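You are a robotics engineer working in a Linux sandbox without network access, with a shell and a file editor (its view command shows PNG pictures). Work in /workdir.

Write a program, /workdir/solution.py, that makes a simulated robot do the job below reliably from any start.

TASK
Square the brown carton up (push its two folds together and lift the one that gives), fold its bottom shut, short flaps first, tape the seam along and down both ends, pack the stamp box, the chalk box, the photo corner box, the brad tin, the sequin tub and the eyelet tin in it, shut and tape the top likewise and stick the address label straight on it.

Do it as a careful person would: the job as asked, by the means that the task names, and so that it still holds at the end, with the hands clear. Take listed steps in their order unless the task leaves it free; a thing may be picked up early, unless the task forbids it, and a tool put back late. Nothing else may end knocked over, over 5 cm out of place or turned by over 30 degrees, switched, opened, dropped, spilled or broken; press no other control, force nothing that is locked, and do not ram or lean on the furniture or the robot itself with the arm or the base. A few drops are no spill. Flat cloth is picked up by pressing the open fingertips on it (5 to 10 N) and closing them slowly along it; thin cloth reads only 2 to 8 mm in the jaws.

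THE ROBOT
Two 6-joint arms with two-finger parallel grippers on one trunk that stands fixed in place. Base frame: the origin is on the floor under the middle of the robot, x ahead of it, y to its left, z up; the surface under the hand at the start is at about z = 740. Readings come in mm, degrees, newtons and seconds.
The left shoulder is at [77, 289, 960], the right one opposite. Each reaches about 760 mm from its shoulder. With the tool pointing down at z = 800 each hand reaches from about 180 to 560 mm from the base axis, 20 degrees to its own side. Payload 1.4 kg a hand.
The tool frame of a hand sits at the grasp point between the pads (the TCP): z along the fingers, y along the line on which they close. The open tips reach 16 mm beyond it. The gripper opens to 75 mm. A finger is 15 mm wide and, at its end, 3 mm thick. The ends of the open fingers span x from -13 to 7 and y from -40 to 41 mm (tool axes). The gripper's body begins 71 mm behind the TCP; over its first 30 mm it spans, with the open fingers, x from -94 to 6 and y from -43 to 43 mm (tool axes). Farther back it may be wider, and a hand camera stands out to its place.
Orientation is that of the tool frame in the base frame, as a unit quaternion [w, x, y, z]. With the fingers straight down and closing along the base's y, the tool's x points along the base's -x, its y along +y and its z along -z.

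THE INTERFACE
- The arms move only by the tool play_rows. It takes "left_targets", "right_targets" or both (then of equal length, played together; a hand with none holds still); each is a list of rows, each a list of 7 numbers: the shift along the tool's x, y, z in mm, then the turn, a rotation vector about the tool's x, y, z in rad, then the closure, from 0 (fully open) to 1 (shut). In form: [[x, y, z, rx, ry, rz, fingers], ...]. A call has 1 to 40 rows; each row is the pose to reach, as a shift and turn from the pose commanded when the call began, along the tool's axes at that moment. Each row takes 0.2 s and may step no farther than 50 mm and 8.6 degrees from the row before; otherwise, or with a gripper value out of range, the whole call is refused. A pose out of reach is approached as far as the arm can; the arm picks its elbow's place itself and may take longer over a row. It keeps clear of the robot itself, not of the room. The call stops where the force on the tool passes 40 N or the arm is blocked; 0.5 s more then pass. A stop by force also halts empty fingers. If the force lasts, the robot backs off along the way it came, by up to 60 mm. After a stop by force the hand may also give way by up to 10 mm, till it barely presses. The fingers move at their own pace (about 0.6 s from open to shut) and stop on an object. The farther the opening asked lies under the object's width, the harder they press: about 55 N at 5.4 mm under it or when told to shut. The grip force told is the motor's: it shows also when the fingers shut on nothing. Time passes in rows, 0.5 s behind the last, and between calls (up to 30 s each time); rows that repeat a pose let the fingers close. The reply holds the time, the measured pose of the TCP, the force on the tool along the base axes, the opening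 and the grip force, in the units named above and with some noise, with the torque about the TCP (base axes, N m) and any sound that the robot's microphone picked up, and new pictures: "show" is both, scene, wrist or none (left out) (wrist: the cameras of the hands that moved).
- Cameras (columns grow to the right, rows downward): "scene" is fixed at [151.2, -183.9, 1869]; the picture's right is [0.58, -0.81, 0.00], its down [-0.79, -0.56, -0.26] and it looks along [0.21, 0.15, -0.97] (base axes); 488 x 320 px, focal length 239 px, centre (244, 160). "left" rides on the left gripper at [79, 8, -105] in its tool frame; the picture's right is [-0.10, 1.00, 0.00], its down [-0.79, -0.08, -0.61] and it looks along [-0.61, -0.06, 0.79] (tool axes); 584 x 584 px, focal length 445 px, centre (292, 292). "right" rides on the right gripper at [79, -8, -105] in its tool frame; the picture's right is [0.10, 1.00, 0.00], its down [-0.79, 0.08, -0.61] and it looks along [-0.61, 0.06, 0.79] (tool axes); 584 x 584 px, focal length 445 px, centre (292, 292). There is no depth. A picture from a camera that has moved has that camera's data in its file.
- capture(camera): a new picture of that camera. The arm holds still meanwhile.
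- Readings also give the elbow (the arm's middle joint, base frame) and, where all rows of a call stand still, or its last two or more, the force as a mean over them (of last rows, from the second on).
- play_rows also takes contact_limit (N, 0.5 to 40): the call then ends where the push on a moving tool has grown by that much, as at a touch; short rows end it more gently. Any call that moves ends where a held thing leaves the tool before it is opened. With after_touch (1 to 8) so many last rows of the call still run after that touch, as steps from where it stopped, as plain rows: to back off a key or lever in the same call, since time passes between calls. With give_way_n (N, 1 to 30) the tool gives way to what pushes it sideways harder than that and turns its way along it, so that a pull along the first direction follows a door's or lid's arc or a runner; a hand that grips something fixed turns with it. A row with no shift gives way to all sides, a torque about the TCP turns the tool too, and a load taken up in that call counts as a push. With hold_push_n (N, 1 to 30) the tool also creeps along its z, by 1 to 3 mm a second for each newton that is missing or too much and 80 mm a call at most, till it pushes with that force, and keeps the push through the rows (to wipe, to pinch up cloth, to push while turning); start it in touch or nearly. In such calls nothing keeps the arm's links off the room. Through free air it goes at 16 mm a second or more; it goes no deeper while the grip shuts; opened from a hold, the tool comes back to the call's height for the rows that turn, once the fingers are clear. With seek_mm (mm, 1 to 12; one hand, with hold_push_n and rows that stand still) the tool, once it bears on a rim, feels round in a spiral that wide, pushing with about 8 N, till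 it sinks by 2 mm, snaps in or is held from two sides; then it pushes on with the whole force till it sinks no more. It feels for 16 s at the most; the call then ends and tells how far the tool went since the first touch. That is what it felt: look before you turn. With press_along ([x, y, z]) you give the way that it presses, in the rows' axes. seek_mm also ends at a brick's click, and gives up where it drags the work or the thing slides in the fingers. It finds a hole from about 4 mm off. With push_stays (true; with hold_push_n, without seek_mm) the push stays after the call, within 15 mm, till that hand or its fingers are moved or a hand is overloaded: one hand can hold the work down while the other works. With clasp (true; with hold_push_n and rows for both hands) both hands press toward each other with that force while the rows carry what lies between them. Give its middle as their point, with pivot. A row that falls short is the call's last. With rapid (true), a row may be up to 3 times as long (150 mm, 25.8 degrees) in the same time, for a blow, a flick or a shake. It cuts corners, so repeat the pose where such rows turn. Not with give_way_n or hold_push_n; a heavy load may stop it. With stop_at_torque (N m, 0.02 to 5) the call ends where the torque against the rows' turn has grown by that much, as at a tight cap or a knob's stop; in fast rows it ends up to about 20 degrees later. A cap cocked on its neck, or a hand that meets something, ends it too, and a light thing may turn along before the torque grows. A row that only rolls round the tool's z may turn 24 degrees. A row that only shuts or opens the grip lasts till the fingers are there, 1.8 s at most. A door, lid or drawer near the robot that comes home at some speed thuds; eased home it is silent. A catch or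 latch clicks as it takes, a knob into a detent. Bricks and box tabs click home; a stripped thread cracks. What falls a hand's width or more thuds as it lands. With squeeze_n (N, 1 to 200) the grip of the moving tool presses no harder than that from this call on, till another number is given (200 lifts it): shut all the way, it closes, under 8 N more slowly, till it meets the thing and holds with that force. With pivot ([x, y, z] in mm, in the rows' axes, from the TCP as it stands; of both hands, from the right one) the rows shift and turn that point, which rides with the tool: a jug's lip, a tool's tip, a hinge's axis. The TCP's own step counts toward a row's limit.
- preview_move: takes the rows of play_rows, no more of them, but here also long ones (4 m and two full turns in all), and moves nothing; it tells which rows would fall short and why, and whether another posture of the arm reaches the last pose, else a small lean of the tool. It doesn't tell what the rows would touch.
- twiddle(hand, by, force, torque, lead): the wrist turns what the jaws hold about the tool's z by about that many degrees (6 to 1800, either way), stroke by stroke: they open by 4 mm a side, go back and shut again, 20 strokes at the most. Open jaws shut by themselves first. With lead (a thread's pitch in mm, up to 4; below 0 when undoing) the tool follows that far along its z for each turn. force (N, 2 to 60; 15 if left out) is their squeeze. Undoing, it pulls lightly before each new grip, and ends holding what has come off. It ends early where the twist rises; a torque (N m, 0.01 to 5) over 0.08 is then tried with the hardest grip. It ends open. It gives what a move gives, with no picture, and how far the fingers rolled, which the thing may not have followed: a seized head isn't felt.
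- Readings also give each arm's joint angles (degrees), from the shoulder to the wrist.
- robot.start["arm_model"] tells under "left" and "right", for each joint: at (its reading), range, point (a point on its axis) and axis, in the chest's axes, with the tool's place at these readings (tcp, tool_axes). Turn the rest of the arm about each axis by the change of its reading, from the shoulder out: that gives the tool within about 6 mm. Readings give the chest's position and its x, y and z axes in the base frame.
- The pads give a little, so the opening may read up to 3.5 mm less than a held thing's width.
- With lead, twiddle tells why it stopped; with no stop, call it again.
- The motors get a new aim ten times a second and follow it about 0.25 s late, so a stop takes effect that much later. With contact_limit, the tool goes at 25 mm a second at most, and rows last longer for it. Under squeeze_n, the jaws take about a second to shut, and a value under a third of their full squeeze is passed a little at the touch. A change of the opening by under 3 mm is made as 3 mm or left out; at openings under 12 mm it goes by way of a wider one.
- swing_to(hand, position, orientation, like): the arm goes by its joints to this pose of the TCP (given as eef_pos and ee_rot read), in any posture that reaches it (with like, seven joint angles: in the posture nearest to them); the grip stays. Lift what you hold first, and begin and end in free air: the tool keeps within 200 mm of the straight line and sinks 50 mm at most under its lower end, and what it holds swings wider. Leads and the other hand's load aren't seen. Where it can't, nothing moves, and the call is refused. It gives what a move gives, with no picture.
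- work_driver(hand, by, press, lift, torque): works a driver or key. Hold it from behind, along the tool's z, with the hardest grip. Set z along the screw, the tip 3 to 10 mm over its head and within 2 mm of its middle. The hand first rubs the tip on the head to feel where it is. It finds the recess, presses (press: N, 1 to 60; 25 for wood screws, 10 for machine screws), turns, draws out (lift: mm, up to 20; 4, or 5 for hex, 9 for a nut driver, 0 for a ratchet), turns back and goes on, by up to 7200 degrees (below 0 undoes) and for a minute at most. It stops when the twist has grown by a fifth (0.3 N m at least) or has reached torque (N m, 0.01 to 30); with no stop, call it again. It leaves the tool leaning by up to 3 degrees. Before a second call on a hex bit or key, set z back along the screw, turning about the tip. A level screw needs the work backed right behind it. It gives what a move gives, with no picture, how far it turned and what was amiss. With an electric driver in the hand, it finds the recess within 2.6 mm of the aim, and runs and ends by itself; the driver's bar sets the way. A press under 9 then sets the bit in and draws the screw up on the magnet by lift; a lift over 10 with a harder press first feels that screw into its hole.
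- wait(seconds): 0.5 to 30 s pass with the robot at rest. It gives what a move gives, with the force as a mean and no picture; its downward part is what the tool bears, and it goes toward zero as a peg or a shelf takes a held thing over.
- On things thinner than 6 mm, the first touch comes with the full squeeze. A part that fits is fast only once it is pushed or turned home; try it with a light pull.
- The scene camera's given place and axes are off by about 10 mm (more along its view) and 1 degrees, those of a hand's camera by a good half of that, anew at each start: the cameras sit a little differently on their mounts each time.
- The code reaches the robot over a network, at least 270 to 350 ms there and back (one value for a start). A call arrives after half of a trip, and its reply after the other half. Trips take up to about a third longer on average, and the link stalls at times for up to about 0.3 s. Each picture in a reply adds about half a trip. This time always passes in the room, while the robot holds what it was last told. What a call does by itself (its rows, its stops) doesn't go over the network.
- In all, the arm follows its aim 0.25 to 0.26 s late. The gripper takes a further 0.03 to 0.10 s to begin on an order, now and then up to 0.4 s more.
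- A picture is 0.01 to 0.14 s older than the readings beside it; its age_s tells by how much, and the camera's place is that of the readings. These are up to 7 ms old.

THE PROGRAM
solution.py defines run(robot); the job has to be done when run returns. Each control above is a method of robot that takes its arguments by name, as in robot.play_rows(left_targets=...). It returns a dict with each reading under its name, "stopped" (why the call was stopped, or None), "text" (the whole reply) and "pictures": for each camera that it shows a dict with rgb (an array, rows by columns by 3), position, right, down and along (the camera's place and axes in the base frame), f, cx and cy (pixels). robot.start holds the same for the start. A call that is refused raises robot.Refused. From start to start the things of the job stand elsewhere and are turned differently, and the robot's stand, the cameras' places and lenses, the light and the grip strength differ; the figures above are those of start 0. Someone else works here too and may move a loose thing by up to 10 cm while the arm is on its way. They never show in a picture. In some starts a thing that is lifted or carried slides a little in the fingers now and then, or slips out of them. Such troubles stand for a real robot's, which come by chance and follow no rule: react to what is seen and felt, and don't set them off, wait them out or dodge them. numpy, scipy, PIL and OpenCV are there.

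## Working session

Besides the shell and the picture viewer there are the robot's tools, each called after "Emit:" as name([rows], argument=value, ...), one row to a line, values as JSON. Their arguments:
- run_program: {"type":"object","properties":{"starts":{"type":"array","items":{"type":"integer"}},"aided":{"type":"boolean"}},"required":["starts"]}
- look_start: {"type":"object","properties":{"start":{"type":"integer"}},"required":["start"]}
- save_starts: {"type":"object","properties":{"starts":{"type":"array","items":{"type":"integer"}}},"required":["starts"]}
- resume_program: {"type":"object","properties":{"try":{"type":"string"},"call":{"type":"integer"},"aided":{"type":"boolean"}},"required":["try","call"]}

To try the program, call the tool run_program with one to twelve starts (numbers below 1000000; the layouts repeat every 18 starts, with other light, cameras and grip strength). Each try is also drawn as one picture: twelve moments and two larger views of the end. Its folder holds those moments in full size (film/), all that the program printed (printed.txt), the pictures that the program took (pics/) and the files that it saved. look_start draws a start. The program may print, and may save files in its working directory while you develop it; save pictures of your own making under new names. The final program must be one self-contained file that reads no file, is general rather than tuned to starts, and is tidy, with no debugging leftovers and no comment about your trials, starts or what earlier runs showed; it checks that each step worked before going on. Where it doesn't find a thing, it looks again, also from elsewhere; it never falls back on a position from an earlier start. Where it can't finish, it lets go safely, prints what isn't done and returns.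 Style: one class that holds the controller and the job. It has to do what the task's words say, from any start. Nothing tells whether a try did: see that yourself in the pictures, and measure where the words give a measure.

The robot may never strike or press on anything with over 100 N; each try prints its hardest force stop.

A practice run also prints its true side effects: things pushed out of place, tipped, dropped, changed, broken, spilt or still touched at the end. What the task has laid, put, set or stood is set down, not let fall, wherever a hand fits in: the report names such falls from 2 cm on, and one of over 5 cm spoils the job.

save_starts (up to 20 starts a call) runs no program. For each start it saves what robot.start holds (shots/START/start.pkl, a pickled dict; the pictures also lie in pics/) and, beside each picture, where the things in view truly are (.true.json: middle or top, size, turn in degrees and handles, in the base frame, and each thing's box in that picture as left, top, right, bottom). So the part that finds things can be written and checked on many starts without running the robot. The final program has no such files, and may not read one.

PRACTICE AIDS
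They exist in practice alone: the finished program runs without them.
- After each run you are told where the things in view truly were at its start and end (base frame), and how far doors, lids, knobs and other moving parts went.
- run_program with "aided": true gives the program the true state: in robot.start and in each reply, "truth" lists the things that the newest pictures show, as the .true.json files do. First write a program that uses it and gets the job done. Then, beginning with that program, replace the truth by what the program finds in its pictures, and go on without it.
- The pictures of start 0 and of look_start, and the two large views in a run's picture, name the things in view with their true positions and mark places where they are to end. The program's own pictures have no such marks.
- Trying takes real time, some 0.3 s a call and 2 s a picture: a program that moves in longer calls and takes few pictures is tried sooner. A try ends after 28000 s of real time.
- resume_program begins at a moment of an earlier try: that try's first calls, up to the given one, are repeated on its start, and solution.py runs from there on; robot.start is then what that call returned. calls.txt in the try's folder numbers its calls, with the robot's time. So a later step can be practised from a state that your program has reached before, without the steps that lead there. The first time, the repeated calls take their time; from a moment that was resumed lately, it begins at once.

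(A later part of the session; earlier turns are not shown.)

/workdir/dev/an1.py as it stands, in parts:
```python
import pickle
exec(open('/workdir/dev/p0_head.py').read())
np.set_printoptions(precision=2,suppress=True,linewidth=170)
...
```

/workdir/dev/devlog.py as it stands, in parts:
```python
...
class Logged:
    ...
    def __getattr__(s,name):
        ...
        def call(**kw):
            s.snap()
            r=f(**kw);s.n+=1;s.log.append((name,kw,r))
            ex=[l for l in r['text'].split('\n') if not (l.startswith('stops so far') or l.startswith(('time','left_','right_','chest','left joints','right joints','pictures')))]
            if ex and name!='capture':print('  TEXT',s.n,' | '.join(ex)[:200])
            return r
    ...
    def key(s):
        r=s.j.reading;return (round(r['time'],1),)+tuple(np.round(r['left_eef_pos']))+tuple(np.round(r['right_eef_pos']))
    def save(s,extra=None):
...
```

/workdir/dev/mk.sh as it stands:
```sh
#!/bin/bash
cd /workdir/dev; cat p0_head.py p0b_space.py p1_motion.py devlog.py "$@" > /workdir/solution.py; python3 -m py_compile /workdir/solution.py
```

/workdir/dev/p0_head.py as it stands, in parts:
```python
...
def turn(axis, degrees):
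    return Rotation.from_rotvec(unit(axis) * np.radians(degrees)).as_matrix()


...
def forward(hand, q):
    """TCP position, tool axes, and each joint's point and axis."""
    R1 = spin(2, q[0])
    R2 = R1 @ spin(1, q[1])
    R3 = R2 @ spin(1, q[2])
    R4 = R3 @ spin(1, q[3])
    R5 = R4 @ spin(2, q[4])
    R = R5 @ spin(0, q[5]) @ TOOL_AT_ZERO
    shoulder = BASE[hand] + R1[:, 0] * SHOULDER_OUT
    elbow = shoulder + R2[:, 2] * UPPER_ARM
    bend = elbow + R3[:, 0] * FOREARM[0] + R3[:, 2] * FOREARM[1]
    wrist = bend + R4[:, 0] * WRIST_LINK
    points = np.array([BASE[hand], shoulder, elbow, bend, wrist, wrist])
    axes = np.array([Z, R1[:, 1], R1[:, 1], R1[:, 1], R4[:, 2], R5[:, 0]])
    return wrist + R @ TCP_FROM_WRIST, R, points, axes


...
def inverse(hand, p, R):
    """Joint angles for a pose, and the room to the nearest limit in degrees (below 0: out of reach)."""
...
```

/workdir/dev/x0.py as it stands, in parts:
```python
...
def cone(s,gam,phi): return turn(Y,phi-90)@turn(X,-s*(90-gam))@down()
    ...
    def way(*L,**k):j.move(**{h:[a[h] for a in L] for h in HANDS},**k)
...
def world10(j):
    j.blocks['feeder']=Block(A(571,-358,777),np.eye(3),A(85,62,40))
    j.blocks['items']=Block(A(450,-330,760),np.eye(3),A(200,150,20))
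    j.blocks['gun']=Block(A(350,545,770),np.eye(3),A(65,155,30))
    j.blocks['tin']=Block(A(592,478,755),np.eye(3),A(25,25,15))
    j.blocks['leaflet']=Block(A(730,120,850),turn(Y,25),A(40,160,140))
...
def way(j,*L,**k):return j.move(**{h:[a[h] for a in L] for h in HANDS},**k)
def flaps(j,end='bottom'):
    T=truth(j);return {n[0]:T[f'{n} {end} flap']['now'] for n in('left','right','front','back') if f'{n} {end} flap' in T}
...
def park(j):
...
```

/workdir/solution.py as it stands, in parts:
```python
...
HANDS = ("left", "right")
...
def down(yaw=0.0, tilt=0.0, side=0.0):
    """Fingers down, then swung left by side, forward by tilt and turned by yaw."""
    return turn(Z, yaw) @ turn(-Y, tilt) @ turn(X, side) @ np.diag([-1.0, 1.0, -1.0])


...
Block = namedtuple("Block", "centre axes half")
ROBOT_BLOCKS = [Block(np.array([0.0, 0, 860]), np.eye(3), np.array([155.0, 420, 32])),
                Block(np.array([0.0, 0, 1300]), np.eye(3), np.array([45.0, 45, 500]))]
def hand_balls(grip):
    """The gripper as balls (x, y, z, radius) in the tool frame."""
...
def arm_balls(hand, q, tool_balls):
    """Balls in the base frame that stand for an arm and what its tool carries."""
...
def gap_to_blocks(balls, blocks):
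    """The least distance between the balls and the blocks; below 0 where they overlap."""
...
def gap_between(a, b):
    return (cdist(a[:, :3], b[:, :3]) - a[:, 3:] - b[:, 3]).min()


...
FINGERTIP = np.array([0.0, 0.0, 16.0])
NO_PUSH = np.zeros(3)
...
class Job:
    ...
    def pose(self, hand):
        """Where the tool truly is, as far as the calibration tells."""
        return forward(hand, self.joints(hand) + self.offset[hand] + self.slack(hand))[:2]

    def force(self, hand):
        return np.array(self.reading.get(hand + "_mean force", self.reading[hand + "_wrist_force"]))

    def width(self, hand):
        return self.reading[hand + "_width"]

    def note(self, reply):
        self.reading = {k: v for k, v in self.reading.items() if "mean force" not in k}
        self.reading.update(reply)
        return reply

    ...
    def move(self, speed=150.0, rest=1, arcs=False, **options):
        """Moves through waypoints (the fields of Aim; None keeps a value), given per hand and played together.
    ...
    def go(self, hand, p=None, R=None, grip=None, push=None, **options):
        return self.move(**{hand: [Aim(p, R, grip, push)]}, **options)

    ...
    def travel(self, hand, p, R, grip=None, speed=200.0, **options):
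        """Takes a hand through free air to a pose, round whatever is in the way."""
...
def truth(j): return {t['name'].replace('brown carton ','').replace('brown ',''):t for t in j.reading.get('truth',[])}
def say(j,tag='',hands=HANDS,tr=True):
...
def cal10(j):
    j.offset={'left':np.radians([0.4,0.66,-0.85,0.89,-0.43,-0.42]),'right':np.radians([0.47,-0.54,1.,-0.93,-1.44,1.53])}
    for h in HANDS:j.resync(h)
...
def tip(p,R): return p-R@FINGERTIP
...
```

View /workdir/v/a.png

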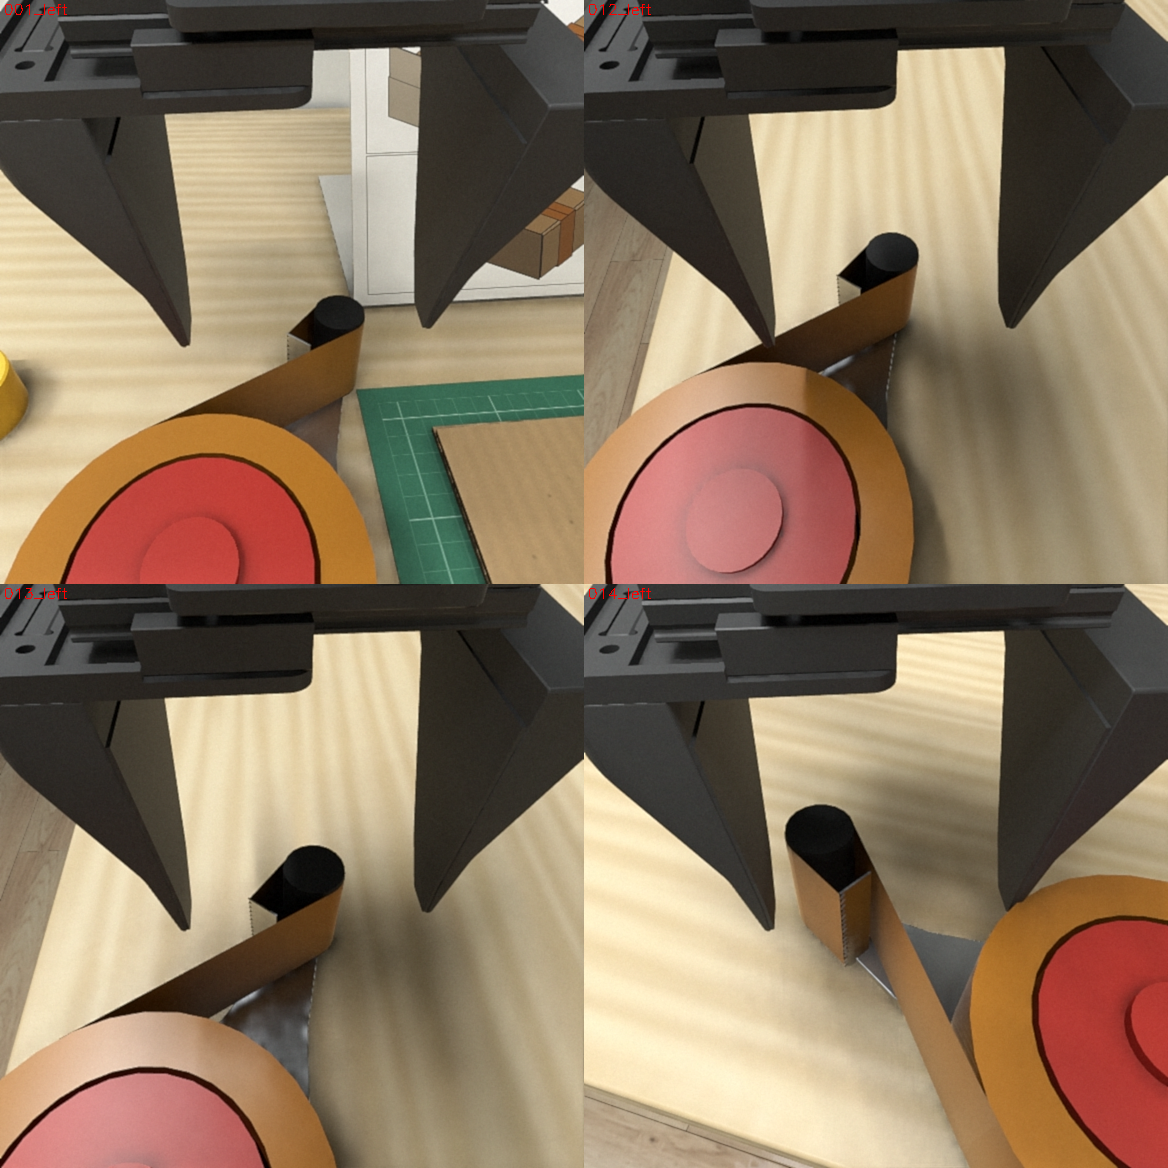

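```bash
cd /workdir/dev; cat > rect.py <<'EOF'
import pickle,sys
exec(open('/workdir/dev/p0_head.py').read())
np.set_printoptions(precision=1,suppress=True,linewidth=170)
A=lambda *a:np.array(a,float)
OFF={'left':np.radians([0.4,0.66,-0.85,0.89,-0.43,-0.42]),'right':np.radians([0.47,-0.54,1.,-0.93,-1.44,1.53])}
def load(run):return pickle.load(open(f'/workdir/runs/{run}/log.pkl','rb'))['log']
def cam(r,h):
    p=r['pictures'][h];C=np.array(p['position']);M=np.column_stack([p['right'],p['down'],p['along']])
    if h!='scene':
        w,x,y,z=r[h+'_ee_rot'];R=Rotation.from_quat([x,y,z,w]).as_matrix();t=np.array(r[h+'_eef_pos'])
        q=inverse(h,t,R)[0];t2,R2=forward(h,q+OFF[h])[:2]
        C=t2+R2@R.T@(C-t);M=R2@R.T@M
    return C,M,p['f'],p['cx'],p['cy'],p['rgb']
def rect(c,o,u,v,ur,vr,s):
    C,M,f,cx,cy,im=c
    U,V=np.meshgrid(np.arange(*ur,1/s),np.arange(vr[1],vr[0],-1/s))
    P=(o+U[...,None]*u+V[...,None]*v-C)@M
    out=cv2.remap(im[...,::-1].copy(),(cx+f*P[...,0]/P[...,2]-.5).astype('f4'),(cy+f*P[...,1]/P[...,2]-.5).astype('f4'),cv2.INTER_CUBIC)
    for a in range(int(np.ceil(ur[0]/20))*20,int(ur[1]),20):
        x=int((a-ur[0])*s);out[::6,x]=(255,255,0);cv2.putText(out,str(a),(x+2,12),0,.4,(0,0,255))
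    for a in range(int(np.ceil(vr[0]/20))*20,int(vr[1]),20):
        y=min(int((vr[1]-a)*s),len(out)-1);out[y,::6]=(255,255,0);cv2.putText(out,str(a),(2,y-2),0,.4,(0,0,255))
    return out
EOF
python3 - <<'EOF'
exec(open('/workdir/dev/rect.py').read())
L=load('044_start10');ims=[]
for i,(n,kw,r) in enumerate(L):
    if 'left' in r.get('pictures',{}) and i in(1,9,10,11):
        g=[t for t in r['truth'] if 'gun' in t['name']][0];print(i,g)
        Rz=turn(Z,g['yaw']);o=A(*g['handles'][0]);o[2]=793
        ims.append(rect(cam(r,'left'),o,Rz[:,0],Rz[:,1],(60,270),(-70,90),3))
cv2.imwrite('/workdir/v/a.png',np.vstack([np.hstack(ims[:2]),np.hstack(ims[2:4])]))
EOF
```

```text
1 {'name': 'red tape gun', 'centre': [448.0, 323.0, 769.0], 'size': [307.0, 125.0, 58.0], 'yaw': 0.0, 'tilt': 0, 'foot_top_z': [740.0, 798.0], 'handles': [[355.0, 305.0, 769.0]]}
9 {'name': 'red tape gun', 'centre': [313.0, 552.0, 769.0], 'size': [307.0, 125.0, 58.0], 'yaw': 91.0, 'tilt': 0, 'foot_top_z': [740.0, 798.0], 'handles': [[332.0, 459.0, 769.0]]}
10 {'name': 'red tape gun', 'centre': [313.0, 552.0, 769.0], 'size': [307.0, 125.0, 58.0], 'yaw': 91.0, 'tilt': 0, 'foot_top_z': [740.0, 798.0], 'handles': [[332.0, 459.0, 769.0]]}
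11 {'name': 'red tape gun', 'centre': [298.0, 541.0, 769.0], 'size': [307.0, 125.0, 58.0], 'yaw': 100.0, 'tilt': 0, 'foot_top_z': [740.0, 798.0], 'handles': [[330.0, 452.0, 769.0]]}
```

View /workdir/v/a.png

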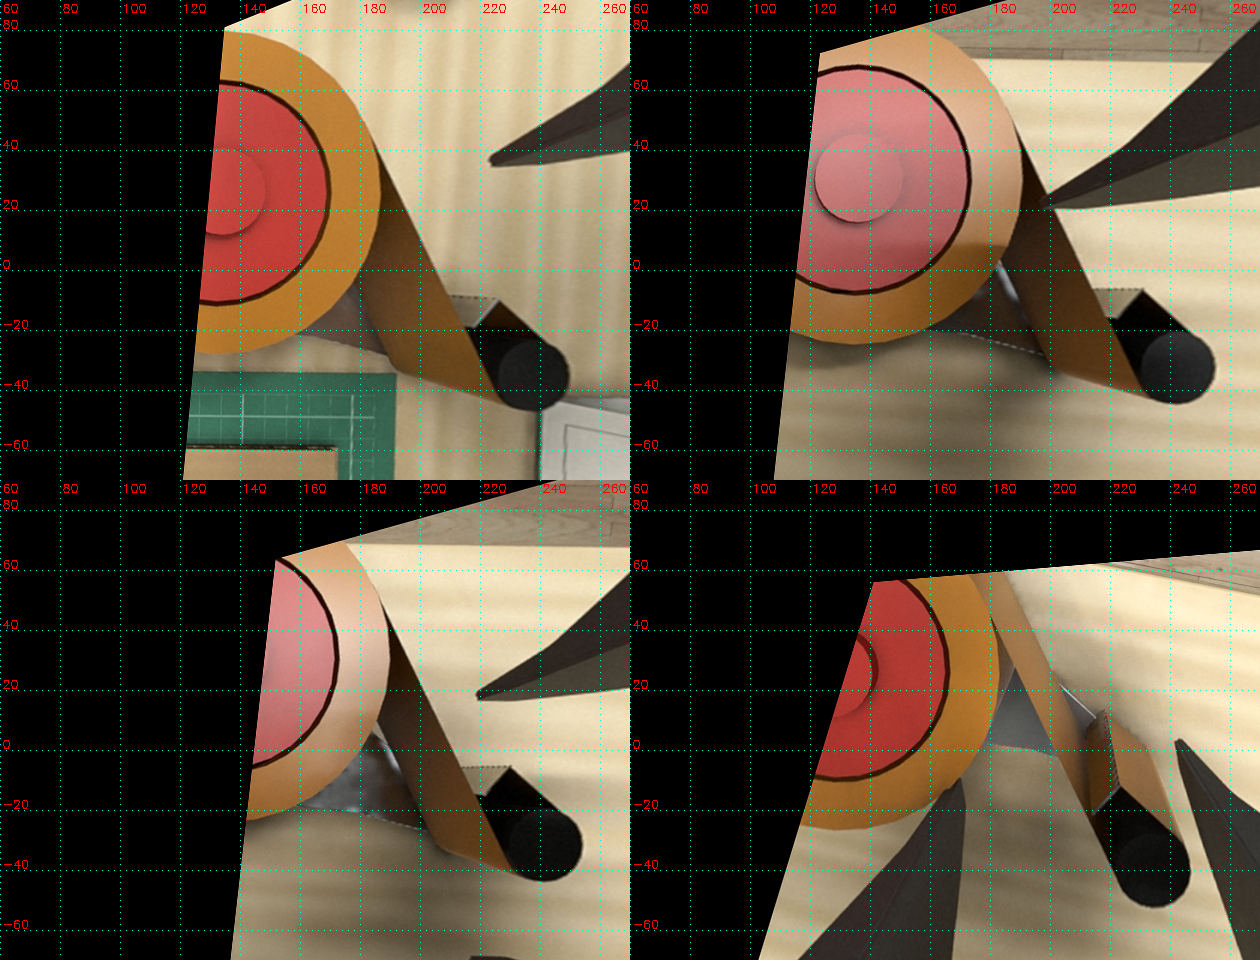

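```bash
cd /workdir/dev; cat >> x0.py <<'EOF'
ROLLER=A(235,-32.5,0)
def gun_axes(beta,psi):
    s=turn(Z,beta)@X;c,sn=np.cos(np.radians(psi)),np.sin(np.radians(psi))
    gx=c*s+sn*Z;gy=sn*s-c*Z
    return np.column_stack([gx,gy,np.cross(gx,gy)])
def gun_aim(j,roller,beta,psi,push=NO_PUSH):
    Rg=gun_axes(beta,psi);gp,gR=j.grasp
    return (roller+Rg@(gp-ROLLER),Rg@gR,1,push)
def roller_at(j,hand='left'):
    p,R=j.pose(hand);gp,gR=j.grasp
    return p+R@gR.T@(ROLLER-gp)
GUN_BALLS=np.array([(x,0,0,20) for x in(-45,-15,15,45)]+[(130+30*np.cos(a),25.5+30*np.sin(a),z,27) for a in np.arange(8)*np.pi/4 for z in(-8,8)]+[(x,y,z,r) for x,y,r in((235,-32.5,14),(222,-15,11),(205,-12,18)) for z in(-17,0,17)],float)
def take_gun(j,h,yaw,hand='left'):
    Rg=turn(Z,yaw);gp=A(25,0,-9);R=Rg@down(180);p=h+Rg@gp
    j.travel(hand,p+70*Z,R,0.25);j.go(hand,p,speed=80);j.go(hand,grip=1,rest=5)
    p,R=j.pose(hand);gp=Rg.T@(p-h);gp[1]=0;gR=down(180);j.grasp=(gp,gR)
    j.load[hand]=(4.5,gR.T@(A(90,12,0)-gp));j.contact[hand]=gR.T@(ROLLER-gp)
    j.blocks.pop('gun',None)
    j.go(hand,j.aim[hand].p+70*Z,speed=100)
    j.carried[hand]=np.c_[(GUN_BALLS[:,:3]-gp)@gR,GUN_BALLS[:,3]]
def look_pose(hand,target,dist,az,el):
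    a=turn(Z,az)@A(np.cos(np.radians(el)),0,-np.sin(np.radians(el)))
    R=down(az,90-el-37.6+10);return target-dist*a-R@A(79,0,-105),R
def gsay(j,tag):
    g=truth(j).get('red tape gun');a=j.aim['left'];gp,gR=j.grasp
    r=roller_at(j);print(f"[{j.robot.n} {tag}] roller{r.round()} e{r-(a.p+a.R@gR.T@(ROLLER-gp))} F{j.force('left').round()} w{j.width('left'):.0f}",(g['centre'],g['yaw'],g['tilt'],g['foot_top_z']) if g else '',[ (t['name'],t['centre']) for t in j.reading.get('truth',[]) if 'tape' in t['name'] and 'gun' not in t['name']])
def hold(j,s):
    while s>0:j.note(j.robot.wait(seconds=min(30,s)));s-=30
EOF
cat > e17.py <<'EOF'
def experiment(j):
    cal10(j);world10(j);park(j)
    j.blocks['gun']=Block(A(313,552,770),np.eye(3),A(65,155,30))
    take_gun(j,A(332,459,769),91)
    b=60;s=turn(Z,b)@X;p0=A(470,300,752)
    j.travel('left',*gun_aim(j,p0+40*Z,b,-100)[:3],speed=150)
    j.travel('right',*look_pose('right',p0+60*s,300,80,30),0,show='both');gsay(j,'above')
    j.move(left=[gun_aim(j,p0+5*Z,b,-100)],speed=40,rest=2,show='scene');gsay(j,'near')
    j.move(left=[gun_aim(j,p0,b,-100,-5*Z)],speed=40,rest=2,show='scene');gsay(j,'press');j.note(j.robot.capture(camera='right'))
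    for d in(30,60,120):
        j.move(left=[gun_aim(j,p0+d*s,b,-100,-5*Z)],speed=40,rest=2,show='scene');gsay(j,str(d))
    j.note(j.robot.capture(camera='right'))
    j.move(left=[gun_aim(j,p0+120*s+30*Z,b,-100)],speed=40,rest=2,show='scene');gsay(j,'lift');j.note(j.robot.capture(camera='right'))
EOF
./mk.sh x0.py e17.py; python3 - <<'EOF'
exec(open('/workdir/solution.py').read())
class J:grasp=(A(25,0,-9),down(180))
b=60;s=turn(Z,b)@X;p0=A(470,300,752)
for d in(0,120):print([inverse('left',*gun_aim(J,p0+d*s,b,psi)[:2])[1].round() for psi in(-130,-100,-70,-40,-20)])
p,R=look_pose('right',p0+60*s,300,80,30);print(p,inverse('right',p,R)[1])
EOF
```

```text
[np.float64(20.0), np.float64(18.0), np.float64(2.0), np.float64(-41.0), np.float64(-52.0)]
[np.float64(21.0), np.float64(27.0), np.float64(9.0), np.float64(-31.0), np.float64(-49.0)]
[476.2 217.2 855.7] -32.473080354257036
```

```bash
cd /workdir/dev; cat > e17.py <<'EOF'
def experiment(j):
    cal10(j);world10(j);park(j)
    j.blocks['gun']=Block(A(313,552,770),np.eye(3),A(65,155,30))
    take_gun(j,A(332,459,769),91)
    b=90;s=turn(Z,b)@X;p0=A(610,280,752)
    j.travel('left',*gun_aim(j,p0+40*Z,b,-100)[:3],speed=150)
    j.travel('right',*look_pose('right',p0+60*s,400,55,25),0,show='both');gsay(j,'above')
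    j.move(left=[gun_aim(j,p0+5*Z,b,-100)],speed=40,rest=2,show='scene');gsay(j,'near')
    j.move(left=[gun_aim(j,p0,b,-100,-5*Z)],speed=40,rest=2,show='scene');gsay(j,'press');j.note(j.robot.capture(camera='right'))
    for d in(30,60,120):
        j.move(left=[gun_aim(j,p0+d*s,b,-100,-5*Z)],speed=40,rest=2,show='scene');gsay(j,str(d))
    j.note(j.robot.capture(camera='right'))
    for psi in(-70,-50,-40,-30,-20):
        j.move(left=[gun_aim(j,p0+120*s+max(0,psi+42)*.5*Z,b,psi,-2*Z)],speed=60,rest=2,show='scene');gsay(j,str(psi))
    j.note(j.robot.capture(camera='right'))
    j.move(left=[gun_aim(j,p0+140*s+14*Z,b,-20)],speed=40,rest=2,show='scene');gsay(j,'pull');j.note(j.robot.capture(camera='right'))
    j.move(left=[gun_aim(j,p0+140*s+50*Z,b,-30)],speed=40,rest=2,show='scene');gsay(j,'lift');j.note(j.robot.capture(camera='right'))
EOF
./mk.sh x0.py e17.py; python3 - <<'EOF'
exec(open('/workdir/solution.py').read())
class J:grasp=(A(25,0,-9),down(180))
b=90;s=turn(Z,b)@X;p0=A(610,280,752)
for d in(0,120):print([inverse('left',*gun_aim(J,p0+d*s+max(0,psi+42)*.5*Z,b,psi)[:2])[1].round() for psi in(-130,-100,-70,-40,-30,-20)])
p,R=look_pose('right',p0+60*s,400,55,25);print(p,inverse('right',p,R)[1])
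EOF
```

```text
[np.float64(22.0), np.float64(27.0), np.float64(25.0), np.float64(18.0), np.float64(17.0), np.float64(15.0)]
[np.float64(29.0), np.float64(29.0), np.float64(22.0), np.float64(9.0), np.float64(6.0), np.float64(3.0)]
[474.6 146.7 885.6] 5.859461875617882
```

```bash
cd /workdir/dev; sed -i "s/p0+60\*s,400,55,25/p0+60*s,480,70,16/" e17.py; ./mk.sh x0.py e17.py; python3 - <<'EOF'
exec(open('/workdir/solution.py').read())
b=90;s=turn(Z,b)@X;p0=A(610,280,752)
p,R=look_pose('right',p0+60*s,480,70,16);print(p,inverse('right',p,R)[1])
EOF
```

```text
[496.8  29.1 869.1] 44.877146197936526
```

Emit:
run_program(starts=[10], aided=true)

```text
start 10: the program ran to its end; ended at 76 s after 30 calls; force stops 0; side effects: swap gun is still touched; picture: runs/045_start10/film.png
truly, at the start (base frame, mm): brown carton middle [425.0, 120.0, 743.0], turned -90.0 degrees; stamp box middle [292.0, -210.0, 756.0], turned -115.0 degrees; brown carton inside top [380.0, 120.0, 825.0], turned -90.0 degrees; chalk box middle [455.0, -221.0, 752.0], turned 52.0 degrees; photo corner box middle [447.0, -447.0, 757.0], turned -46.0 degrees; brad tin middle [598.0, -246.0, 752.0], turned -57.0 degrees; sequin tub middle [318.0, -399.0, 759.0], turned -71.0 degrees; eyelet tin middle [584.0, 459.0, 755.0], turned -74.0 degrees; address label middle [545.0, -358.0, 815.0], turned -90.0 degrees; brown carton left bottom flap middle [338.0, 150.0, 750.0], turned to 0.0 degrees (shut 90.0, open 0.0); brown carton front bottom flap middle [334.0, 120.0, 743.0], turned to 0.0 degrees (shut 90.0, open 0.0); brown carton left wall middle [425.0, 150.0, 750.0], turned to 2.0 degrees (shut 90.0, open 0.0); brown carton back bottom flap middle [334.0, -40.0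, 753.0], turned to 0.0 degrees (shut 90.0, open 0.0); brown carton back wall middle [425.0, -40.0, 753.0], turned to 178.0 degrees (shut 90.0, open 0.0); brown carton left top flap middle [512.0, 150.0, 750.0], turned to 0.0 degrees (shut 90.0, open 0.0); brown carton front top flap middle [516.0, 120.0, 743.0], turned to 0.0 degrees (shut 90.0, open 0.0)
truly, at the end (base frame, mm): brown carton middle [425.0, 120.0, 743.0], turned -90.0 degrees; stamp box middle [292.0, -210.0, 756.0], turned -115.0 degrees; brown carton inside top [380.0, 120.0, 825.0], turned -90.0 degrees; chalk box middle [455.0, -221.0, 752.0], turned 52.0 degrees; photo corner box middle [447.0, -447.0, 757.0], turned -46.0 degrees; eyelet tin middle [585.0, 490.0, 755.0], turned -108.0 degrees; address label middle [545.0, -358.0, 815.0], turned -90.0 degrees; red tape gun middle [607.0, 273.0, 821.0], turned 90.0 degrees; brown carton back top flap middle [516.0, -40.0, 753.0], turned to 0.0 degrees (shut 90.0, open 0.0); brown carton back wall middle [425.0, -40.0, 753.0], turned to 178.0 degrees (shut 90.0, open 0.0); brown carton front top flap middle [516.0, 120.0, 743.0], turned to 0.0 degrees (shut 90.0, open 0.0); brown carton left top flap middle [512.0, 150.0, 750.0], turned to 0.0 degrees (shut 90.0, open 0.0); brown carton left wall middle [425.0, 150.0, 750.0], turned to 2.0 degrees (shut 90.0, open 0.0); brown carton back bottom flap middle [334.0, -40.0, 753.0], turned to 0.0 degrees (shut 90.0, open 0.0); carton leaflet middle [748.0, 38.0, 873.0], turned -91.0 degrees; brown carton front bottom flap middle [334.0, 120.0, 743.0], turned to 0.0 degrees (shut 90.0, open 0.0)
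truly, parts that move: brown carton left bottom flap turns from 90 (shut) to 0 (open) degrees: 0 at the start, 0 to 0 on the way, 0 at the end; brown carton front bottom flap turns from 90 (shut) to 0 (open) degrees: 0 at the start, 0 to 0 on the way, 0 at the end; brown carton left wall turns from 90 (shut) to 0 (open) degrees: 2 at the start, 2 to 2 on the way, 2 at the end; brown carton back bottom flap turns from 90 (shut) to 0 (open) degrees: 0 at the start, 0 to 0 on the way, 0 at the end; brown carton back wall turns from 90 (shut) to 0 (open) degrees: 178 at the start, 178 to 178 on the way, 178 at the end; brown carton left top flap turns from 90 (shut) to 0 (open) degrees: 0 at the start, 0 to 0 on the way, 0 at the end; brown carton front top flap turns from 90 (shut) to 0 (open) degrees: 0 at the start, 0 to 0 on the way, 0 at the end; brown carton back top flap turns from 90 (shut) to 0 (open) degrees: 0 at the start, 0 to 0 on the way, 0 at the end
[13 above] roller[612. 279. 796.] e[ 1.7 -1.3  3.7] F[ 1. -0.  1.] w22 ([607.0, 252.0, 939.0], -93.0, 90, [776.0, 1101.0]) []
[14 near] roller[613. 279. 763.] e[ 3.2 -1.3  5.8] F[1. 0. 1.] w22 ([608.0, 251.0, 906.0], -92.0, 90, [744.0, 1068.0]) []
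[15 press] roller[614. 278. 755.] e[ 3.9 -1.6  2.6] F[-0.  0.  6.] w22 ([609.0, 251.0, 900.0], -89.0, 90, [738.0, 1062.0]) []
[17 30] roller[613. 305. 755.] e[ 3.3 -5.1  2.5] F[-2. -2.  4.] w22 ([608.0, 279.0, 901.0], -89.0, 90, [738.0, 1063.0]) []
[18 60] roller[614. 334. 755.] e[ 4.1 -5.5  2.8] F[-9. -3.  3.] w22 ([609.0, 308.0, 901.0], -89.0, 90, [738.0, 1063.0]) []
[19 120] roller[612. 395. 755.] e[ 2.3 -5.2  3. ] F[-8. -4.  3.] w22 ([608.0, 367.0, 901.0], -91.0, 90, [738.0, 1063.0]) []
[21 -70] roller[614. 396. 756.] e[ 4.  -4.3  4.1] F[1. 1. 3.] w22 ([610.0, 301.0, 869.0], 89.0, 90, [704.0, 1035.0]) []
[22 -50] roller[611. 396. 755.] e[ 1.  -3.9  2.6] F[-7.  3.  3.] w22 ([609.0, 270.0, 830.0], 89.0, 90, [671.0, 988.0]) []
[23 -40] roller[620. 393. 771.] e[10.1 -7.  17.8] F[-7.  3.  7.] w22 ([616.0, 257.0, 827.0], 87.0, 94, [677.0, 977.0]) []
[24 -30] roller[626. 391. 791.] e[15.9 -8.9 32.9] F[-7.  2.  8.] w22 ([622.0, 247.0, 823.0], 86.0, 96, [687.0, 960.0]) []
[25 -20] roller[627. 389. 812.] e[ 17.2 -11.4  48.6] F[-7.  2. 11.] w22 ([625.0, 239.0, 818.0], 86.0, 98, [702.0, 934.0]) []
[27 pull] roller[631. 408. 819.] e[ 21.4 -11.9  52.6] F[ 5. -4. -4.] w22 ([627.0, 260.0, 817.0], 85.0, 97, [707.0, 926.0]) []
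[29 lift] roller[610. 418. 796.] e[ 0.1 -1.7 -5.7] F[  6.  -3. -12.] w22 ([607.0, 273.0, 821.0], 90.0, 89, [689.0, 953.0]) []
```

```bash
cd /workdir; ls runs/045_start10/pics | grep right.png | tr '\n' ' '; python3 - <<'EOF'
import cv2,glob,numpy as np
fs=sorted(glob.glob('/workdir/runs/045_start10/pics/*right.png'))[-6:]
ims=[]
for f in fs:
    im=cv2.imread(f)[::-1,::-1][230:470,150:450];im=cv2.resize(im,None,fx=1.6,fy=1.6,interpolation=cv2.INTER_CUBIC);cv2.putText(im,f[-13:-4],(3,14),0,.5,(0,0,255));ims.append(im)
cv2.imwrite('/workdir/v/a.png',np.vstack([np.hstack(ims[:3]),np.hstack(ims[3:])]))
EOF
```

```text
000_right.png 019_right.png 022_right.png 026_right.png 032_right.png 034_right.png 036_right.png 
```

View /workdir/v/a.png

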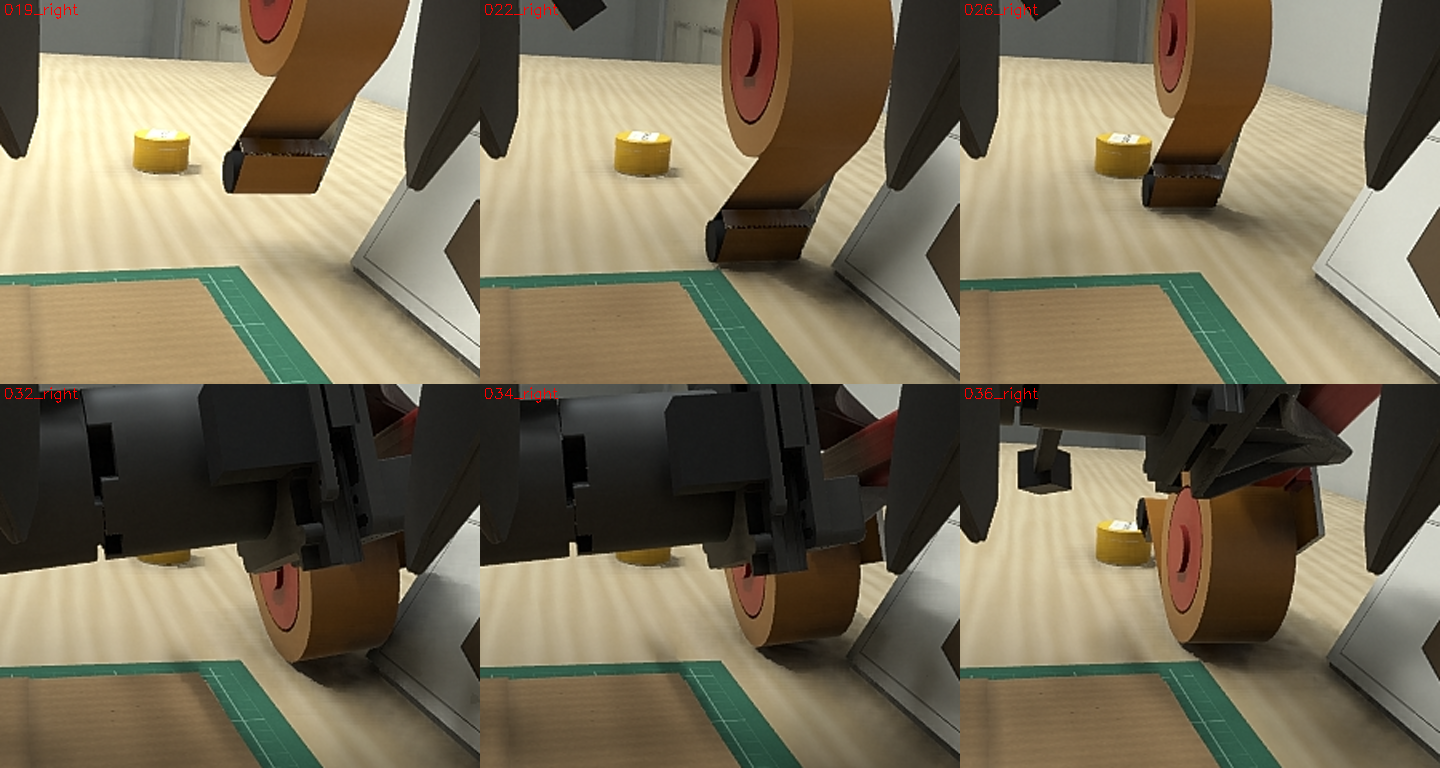

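```bash
cd /workdir; python3 - <<'EOF'
import json,glob,pickle
allT={}
for n in range(18):
    T={}
    for f in glob.glob(f'shots/{n}/**/*.true.json',recursive=True):
        d=json.load(open(f))
        for t in (d if isinstance(d,list) else d.get('things',d.get('truth',[]))):T[t['name']]=t
    allT[n]=T
    c=T.get('brown carton');l=T.get('carton leaflet');g=T.get('red tape gun');f=T.get('label feeder');m=[t for k,t in T.items() if 'mat' in k]
    s=lambda t:(f"{[int(v) for v in t['centre']]} y{t['yaw']:.0f}" if t else '-')
    print(n,'cart',s(c),'| leaf',s(l),l and l['size'],'| gun',s(g),'| feed',s(f))
pickle.dump(allT,open('dev/allT.pkl','wb'));print(sorted(allT[10]))
EOF
```

```text
0 cart - | leaf - None | gun - | feed -
1 cart [325, 70, 743] y-90 | leaf - None | gun - | feed [471, -408, 777] y-90
2 cart [313, 27, 743] y-100 | leaf - None | gun - | feed -
3 cart [294, 114, 743] y-80 | leaf - None | gun - | feed -
4 cart [431, 120, 743] y-91 | leaf - None | gun - | feed -
5 cart - | leaf - None | gun [421, 232, 769] y1 | feed -
6 cart [410, 116, 743] y-80 | leaf - None | gun - | feed -
7 cart [467, 139, 743] y-74 | leaf - None | gun - | feed -
8 cart [499, 87, 743] y-106 | leaf - None | gun - | feed -
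9 cart [346, 58, 743] y-52 | leaf - None | gun - | feed -
10 cart [425, 120, 743] y-90 | leaf - None | gun - | feed -
11 cart [446, 47, 743] y-90 | leaf - None | gun - | feed -
12 cart [531, 85, 743] y-117 | leaf - None | gun - | feed -
13 cart [425, 170, 743] y-90 | leaf - None | gun - | feed -
14 cart [490, 121, 743] y-101 | leaf - None | gun - | feed -
15 cart [472, 37, 743] y-79 | leaf - None | gun - | feed -
16 cart [442, 60, 743] y-98 | leaf - None | gun - | feed -
17 cart [325, 70, 743] y-90 | leaf - None | gun - | feed -
['address label', 'brad tin', 'brown carton', 'brown carton back bottom flap', 'brown carton back wall', 'brown carton front bottom flap', 'brown carton front top flap', 'brown carton inside', 'brown carton left bottom flap', 'brown carton left top flap', 'brown carton left wall', 'chalk box', 'eyelet tin', 'photo corner box', 'sequin tub', 'stamp box']
```

```bash
cd /workdir; cat truth_tab.py | head -30; ls shots/1 shots/1/pics; for f in shots/1/pics/*.true.json; do python3 -c "
import json,sys
d=json.load(open('$f'));print('$f',type(d), [t['name'] for t in d][:30] if isinstance(d,list) else list(d))"; done | cut -c1-400; grep -h -o "'name': 'carton leaflet[^}]*}" -r runs/*/printed.txt | head -2
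```

```text
import json,pickle,numpy as np
for s in range(18):
    T={}
    for c in ['scene','left','right']:
        for t in json.load(open(f'shots/{s}/pics/000_{c}.true.json'))['things']:
            T.setdefault(t['name'],t)
    d=pickle.load(open(f'shots/{s}/start.pkl','rb'))
    print('== start',s, 'L',d['left_eef_pos'],'R',d['right_eef_pos'],'chest',d['chest position'], 'shoulder',d['arm_model']['left']['point'][0])
    out=[]
    for n,t in T.items():
        if 'brown carton' in n and 'inside' not in n and n not in ('brown carton back wall','brown carton left wall'): continue
        p=t.get('centre',t.get('top'))
        out.append(f"{n.replace('brown carton','bc')}:{[int(x) for x in p]} y{t.get('yaw',t.get('axis'))}"+(f" sz{t['size']}" if (s<2 or 'inside' in n) and 'size' in t else ''))
    print('  ','; '.join(out))
shots/1:
pics
start.pkl

shots/1/pics:
000_left.json
000_left.png
000_left.true.json
000_right.json
000_right.png
000_right.true.json
000_scene.json
000_scene.png
000_scene.true.json
shots/1/pics/000_left.true.json <class 'dict'> ['time_s', 'things']
shots/1/pics/000_right.true.json <class 'dict'> ['time_s', 'things']
shots/1/pics/000_scene.true.json <class 'dict'> ['time_s', 'things']
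```

```bash
cd /workdir/dev; cat > k3.py <<'EOF'
exec(open('/workdir/solution.py').read())
class J:grasp=(A(25,0,-9),down(180))
gp,gR=J.grasp;gunb=np.vstack([hand_balls(0.7),np.c_[(GUN_BALLS[:,:3]-gp)@gR,GUN_BALLS[:,3]]])
def gunpath(c,b,top):
    s=turn(Z,b)@X
    return [gun_aim(J,A(*c,top+dz)+ds*s,b,psi) for ds,dz,psi in[(-150,-55,-80),(-126,-55,-80),(-126,0,-80),(-70,12,-100),(0,12,-115),(114,12,-140),(126,-55,-145),(145,-60,-120)]]
def ev(c,b,top):
    s=turn(Z,b)@X;n=turn(Z,b)@Y;G=[]
    for a in gunpath(c,b,top):
        q,r=inverse('left',*a[:2]);G.append((r,arm_balls('left',q,gunb)))
    room=min(g[0] for g in G);rb=min(gap_to_blocks(g[1],ROBOT_BLOCKS) for g in G)
    best=(-99,)
    for d in(0,20,35,50):
        for t in(20,35,50,65):
            for ds in(20,50,80):
                R=down(b+d,t);q,r=inverse('right',tip(A(*c,top)+ds*s,R),R);B=arm_balls('right',q,hand_balls(0))
                g=min(gap_between(B,x[1]) for x in G[:4]);best=max(best,(round(min(r*3,g)),d,t,ds,round(r),round(g)))
    b2=(-99,)
    for d in(40,60,90):
        for t in(35,50,65):
            for ds in(-50,0,50):
                R=down(b+d,t);q,r=inverse('right',tip(A(*c,top)+ds*s-58*n,R),R);B=arm_balls('right',q,hand_balls(1))
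                g=min(gap_between(B,x[1]) for x in G[3:]);b2=max(b2,(round(min(r*3,g)),d,t,ds,round(r),round(g)))
    return [round(g[0]) for g in G],round(rb),best,b2
if __name__=='__main__':
  for b in(0,15,30,45,60):
    for c in((340,0),(420,0),(420,-60),(420,60)):
        for top in(928,850):print(b,c,top,*ev(c,b,top))
EOF
python3 k3.py
```

```text
0 (340, 0) 928 [19, 20, 32, 31, 20, -4, -7, 13] -6 (54, 50, 50, 80, 60, 54) (48, 90, 65, 50, 27, 48)
0 (340, 0) 850 [3, 5, 15, 31, 20, 6, -3, 13] -58 (54, 50, 50, 80, 51, 54) (48, 90, 65, 50, 27, 48)
0 (420, 0) 928 [24, 26, 37, 23, 16, -41, -45, -17] 28 (54, 50, 50, 80, 61, 54) (42, 90, 65, 50, 26, 42)
0 (420, 0) 850 [10, 13, 22, 23, 16, -32, -42, -9] -17 (54, 50, 50, 80, 70, 54) (39, 90, 65, 50, 26, 39)
0 (420, -60) 928 [31, 33, 44, 32, 23, -48, -52, -25] 28 (50, 50, 50, 80, 67, 50) (48, 90, 65, 50, 23, 48)
0 (420, -60) 850 [19, 22, 29, 32, 23, -40, -49, -17] -17 (50, 50, 50, 80, 63, 50) (48, 90, 65, 50, 23, 48)
0 (420, 60) 928 [20, 22, 26, 13, 9, -36, -40, -12] 28 (54, 50, 50, 80, 47, 54) (35, 90, 65, 50, 30, 35)
0 (420, 60) 850 [4, 7, 17, 13, 9, -27, -37, -4] -17 (54, 50, 50, 80, 59, 54) (34, 90, 65, 50, 30, 34)
15 (340, 0) 928 [25, 25, 37, 47, 35, 21, 20, 23] -5 (47, 50, 50, 80, 66, 47) (48, 90, 65, 50, 23, 48)
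15 (340, 0) 850 [12, 12, 21, 31, 35, 21, 20, 23] -57 (47, 50, 50, 80, 58, 47) (48, 90, 65, 50, 23, 48)
15 (420, 0) 928 [29, 30, 40, 45, 31, -11, -14, 12] 30 (41, 50, 65, 80, 54, 41) (33, 90, 65, 50, 11, 48)
15 (420, 0) 850 [17, 18, 26, 44, 31, -2, -11, 20] -10 (41, 50, 65, 80, 54, 41) (48, 90, 65, 50, 23, 48)
15 (420, -60) 928 [39, 39, 49, 53, 38, -16, -19, 6] 30 (41, 50, 65, 80, 47, 41) (32, 60, 65, 50, 32, 32)
15 (420, -60) 850 [27, 28, 36, 50, 38, -7, -15, 14] -10 (41, 50, 65, 80, 47, 41) (32, 60, 65, 50, 32, 32)
15 (420, 60) 928 [22, 23, 35, 34, 23, -9, -12, 14] 30 (47, 50, 50, 80, 36, 47) (42, 90, 65, 50, 14, 48)
15 (420, 60) 850 [7, 9, 18, 34, 23, 0, -9, 16] -10 (47, 50, 50, 80, 48, 47) (48, 90, 65, 50, 24, 48)
30 (340, 0) 928 [37, 35, 45, 47, 53, 31, 29, 34] -14 (41, 50, 65, 80, 45, 41) (32, 60, 65, 50, 30, 32)
30 (340, 0) 850 [27, 24, 31, 31, 39, 31, 29, 34] -55 (41, 50, 65, 80, 45, 41) (32, 60, 65, 50, 30, 32)
30 (420, 0) 928 [39, 39, 48, 56, 48, 22, 22, 33] 44 (41, 50, 65, 80, 41, 41) (32, 60, 65, 50, 28, 32)
30 (420, 0) 850 [28, 27, 35, 42, 48, 30, 26, 33] 13 (41, 50, 65, 80, 41, 41) (32, 60, 65, 50, 28, 32)
30 (420, -60) 928 [50, 49, 60, 64, 56, 19, 20, 39] 42 (20, 50, 65, 80, 35, 20) (32, 60, 65, 50, 24, 32)
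30 (420, -60) 850 [30, 30, 44, 50, 49, 30, 24, 40] 13 (37, 50, 65, 80, 35, 37) (32, 60, 65, 50, 24, 32)
30 (420, 60) 928 [29, 29, 40, 50, 39, 22, 21, 26] 44 (41, 50, 65, 80, 46, 41) (32, 60, 65, 50, 32, 32)
30 (420, 60) 850 [17, 17, 25, 35, 39, 24, 22, 26] 13 (41, 50, 65, 80, 46, 41) (32, 60, 65, 50, 32, 32)
45 (340, 0) 928 [44, 47, 47, 50, 47, 41, 35, 46] -13 (13, 50, 65, 80, 34, 13) (32, 60, 65, 50, 24, 32)
45 (340, 0) 850 [31, 29, 44, 34, 32, 35, 19, 27] -28 (33, 50, 65, 80, 34, 33) (32, 60, 65, 50, 24, 32)
45 (420, 0) 928 [50, 50, 61, 58, 60, 41, 39, 45] 43 (-4, 50, 65, 50, 30, -4) (29, 60, 65, -50, 17, 29)
45 (420, 0) 850 [31, 30, 44, 44, 46, 41, 31, 34] 27 (9, 50, 65, 80, 30, 9) (32, 60, 65, 50, 17, 32)
45 (420, -60) 928 [53, 52, 58, 67, 65, 49, 45, 51] 34 (-21, 50, 65, 20, 25, -21) (17, 40, 65, 0, 26, 17)
45 (420, -60) 850 [37, 35, 47, 50, 47, 43, 31, 35] 27 (9, 50, 65, 50, 26, 9) (32, 60, 65, 50, 16, 32)
45 (420, 60) 928 [42, 40, 50, 50, 56, 34, 32, 37] 55 (14, 50, 65, 80, 28, 14) (29, 60, 65, -50, 23, 29)
45 (420, 60) 850 [28, 28, 36, 35, 42, 34, 32, 35] 27 (17, 50, 65, 80, 34, 17) (32, 60, 65, 50, 15, 32)
60 (340, 0) 928 [32, 34, 34, 51, 43, 41, 30, 33] 0 (-21, 50, 35, 20, 30, -21) (17, 40, 65, 0, 25, 17)
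60 (340, 0) 850 [32, 34, 34, 40, 28, 30, 8, 23] 0 (-2, 50, 50, 20, 40, -2) (32, 60, 65, 50, 13, 32)
60 (420, 0) 928 [43, 45, 45, 63, 54, 53, 35, 46] 46 (-31, 35, 50, 50, 34, -31) (17, 40, 65, 0, 24, 17)
60 (420, 0) 850 [38, 36, 45, 49, 41, 35, 18, 27] 45 (-13, 35, 50, 50, 44, -13) (17, 40, 65, 0, 24, 17)
60 (420, -60) 928 [41, 43, 39, 58, 61, 53, 34, 47] 38 (-31, 35, 50, 20, 41, -31) (17, 40, 65, 0, 18, 17)
60 (420, -60) 850 [41, 43, 43, 51, 47, 35, 18, 28] 38 (-8, 35, 50, 20, 41, -8) (17, 40, 65, 0, 23, 17)
60 (420, 60) 928 [45, 48, 48, 54, 50, 45, 36, 46] 55 (-20, 50, 65, 20, 24, -20) (17, 40, 65, 0, 26, 17)
60 (420, 60) 850 [32, 31, 44, 39, 35, 35, 20, 27] 52 (-19, 50, 35, 20, 13, -19) (17, 40, 65, 0, 26, 17)
```

```bash
cd /workdir/dev; cat >> x0.py <<'EOF'
def swivel(j,c0,b0,c1,b1,phi=55,F=7,half=115,height=132):
    def aims(c,b,out,F):
        Rz=turn(Z,b-90);o={}
        for h,s in(('left',1),('right',-1)):
            R=Rz@cone(s,54,phi);o[h]=(tip(c+Rz@A(0,s*(half+out),0),R),R,1,-s*F*Rz[:,1])
        return o
    for h in HANDS:j.contact[h]=FINGERTIP
    for h,a in aims(c0,b0,25,0).items():j.travel(h,*a[:3])
    way(j,aims(c0,b0,6,0),speed=100);way(j,aims(c0,b0,-1,F),speed=40)
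    way(j,*[aims(c0+(c1-c0)*t+14*Z,b0+(b1-b0)*t,-1,F) for t in np.linspace(0,1,7)],speed=80,show='scene');say(j,'swivelled')
    way(j,aims(c1+4*Z,b1,-1,F),speed=40)
    way(j,aims(c1+4*Z,b1,0,F/3),aims(c1+4*Z,b1,6,0),speed=20)
    way(j,aims(c1+4*Z,b1,22,0),speed=100,show='scene');say(j,'free')
    j.blocks['box']=Block(A(c1[0],c1[1],741+height),turn(Z,b1),A(114,86,height))
def long_aims(c,b,al,rho=60,off=0,F=0,tilt=20):
    "c: centre of the rim at the long flaps' hinges"
    Rz=turn(Z,b);o={};a=np.radians(al)
    for h,s in(('left',1),('right',-1)):
        R=down(b,tilt,-s*np.interp(al,[0,90],[35,30]))
        p=c+Rz@(A(0,s*80,0)+rho*A(0,-s*np.sin(a),np.cos(a))+(7+off)*A(0,s*np.cos(a),np.sin(a)))
        o[h]=(tip(p,R),R,1,F*Rz@A(0,-s*np.cos(a),-np.sin(a)))
    return o
def boxat(j):
    T=truth(j);t=T['carton'];f=A(*t['centre']);y=t['yaw']
    return f+82*turn(Z,y+90)@X,y+180
EOF
cat > e18.py <<'EOF'
def experiment(j):
    j.move(**{h:[(j.aim[h].p+A(0,s*40,90),)] for h,s in(('left',1),('right',-1))},speed=100)
    j.blocks['box']=Block(A(394,10,872),turn(Z,1),A(86,114,132))
    swivel(j,A(394,10,875),92,A(410,10,875),35)
    c,b=boxat(j);print(c,b);c[2]=924
    for h,a in long_aims(c,b,0,off=25).items():j.travel(h,*a[:3])
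    S=lambda a,**k:long_aims(c,b,a,**k)
    way(j,S(0,off=5),speed=60,show='scene');say(j,'0')
    way(j,S(5,F=3),S(15,F=4),S(30,F=4),speed=60,show='scene');say(j,'30')
    if flaps(j).get('f',20)<10:return
    last=30
    for al,t in((90,0),(90,30),(90,120)):
        way(j,*[S(a,F=4) for a in np.linspace(last,al,7)],S(al,F=6),speed=80,rest=2,show='scene');say(j,str(al));hold(j,t)
        last=25
        way(j,*[S(a) for a in np.linspace(al,last,5)],speed=80,rest=3,show='scene');print('   rest',flaps(j))
EOF
./mk.sh x0.py e18.py; python3 - <<'EOF'
exec(open('/workdir/solution.py').read())
for al in(0,30,60,90):
    o=long_aims(A(410,10,924),35,al,off=25 if al==0 else 0)
    b={h:arm_balls(h,inverse(h,*a[:2])[0],hand_balls(1)) for h,a in o.items()}
    print(al,[inverse(h,*a[:2])[1].round() for h,a in o.items()],gap_between(*b.values()))
for phi in(30,45,60,75):
  print(phi,[[inverse(h,tip(A(410,10,880)+turn(Z,b-90)@A(0,s*135,0),turn(Z,b-90)@cone(s,54,phi)),turn(Z,b-90)@cone(s,54,phi))[1].round() for h,s in(('left',1),('right',-1))] for b in(90,60,35)])
EOF
sed -n 47,56p /workdir/runs/043_start10/calls.txt
```

```text
0 [np.float64(52.0), np.float64(-12.0)] 215.60516506593106
30 [np.float64(56.0), np.float64(7.0)] 105.04748776700585
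60 [np.float64(55.0), np.float64(16.0)] 55.67443716500799
90 [np.float64(54.0), np.float64(24.0)] 32.26794919243115
30 [[np.float64(21.0), np.float64(22.0)], [np.float64(31.0), np.float64(12.0)], [np.float64(18.0), np.float64(20.0)]]
45 [[np.float64(34.0), np.float64(35.0)], [np.float64(38.0), np.float64(19.0)], [np.float64(0.0), np.float64(24.0)]]
60 [[np.float64(49.0), np.float64(49.0)], [np.float64(39.0), np.float64(27.0)], [np.float64(-19.0), np.float64(26.0)]]
75 [[np.float64(54.0), np.float64(55.0)], [np.float64(13.0), np.float64(34.0)], [np.float64(-39.0), np.float64(26.0)]]
47 145.3 s play_rows
48 148.2 s play_rows
49 169.2 s wait
50 172.1 s play_rows
51 174.9 s play_rows
52 205.9 s wait
53 216.9 s wait
54 219.8 s play_rows
55 222.1 s play_rows
56 224.7 s play_rows
```

```bash
cd /workdir/dev; sed -i 's/def swivel(j,c0,b0,c1,b1,phi=55/def swivel(j,c0,b0,c1,b1,phi=33/; s/R=down(b,tilt,-s\*np.interp(al,\[0,90\],\[35,30\]))/R=down(b,tilt if s>0 else 40,-s*np.interp(al,[0,90],[32,30]))/' x0.py; ./mk.sh x0.py e18.py; python3 - <<'EOF'
exec(open('/workdir/solution.py').read())
for al in(0,30,60,90):
    o=long_aims(A(410,10,924),35,al,off=25 if al==0 else 0)
    b={h:arm_balls(h,inverse(h,*a[:2])[0],hand_balls(1)) for h,a in o.items()}
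    print(al,[inverse(h,*a[:2])[1].round() for h,a in o.items()],gap_between(*b.values()))
EOF
```

```text
0 [np.float64(52.0), np.float64(34.0)] 216.67152328886434
30 [np.float64(53.0), np.float64(46.0)] 104.67322544151278
60 [np.float64(55.0), np.float64(51.0)] 55.506793988270005
90 [np.float64(54.0), np.float64(53.0)] 32.31349033080646
```

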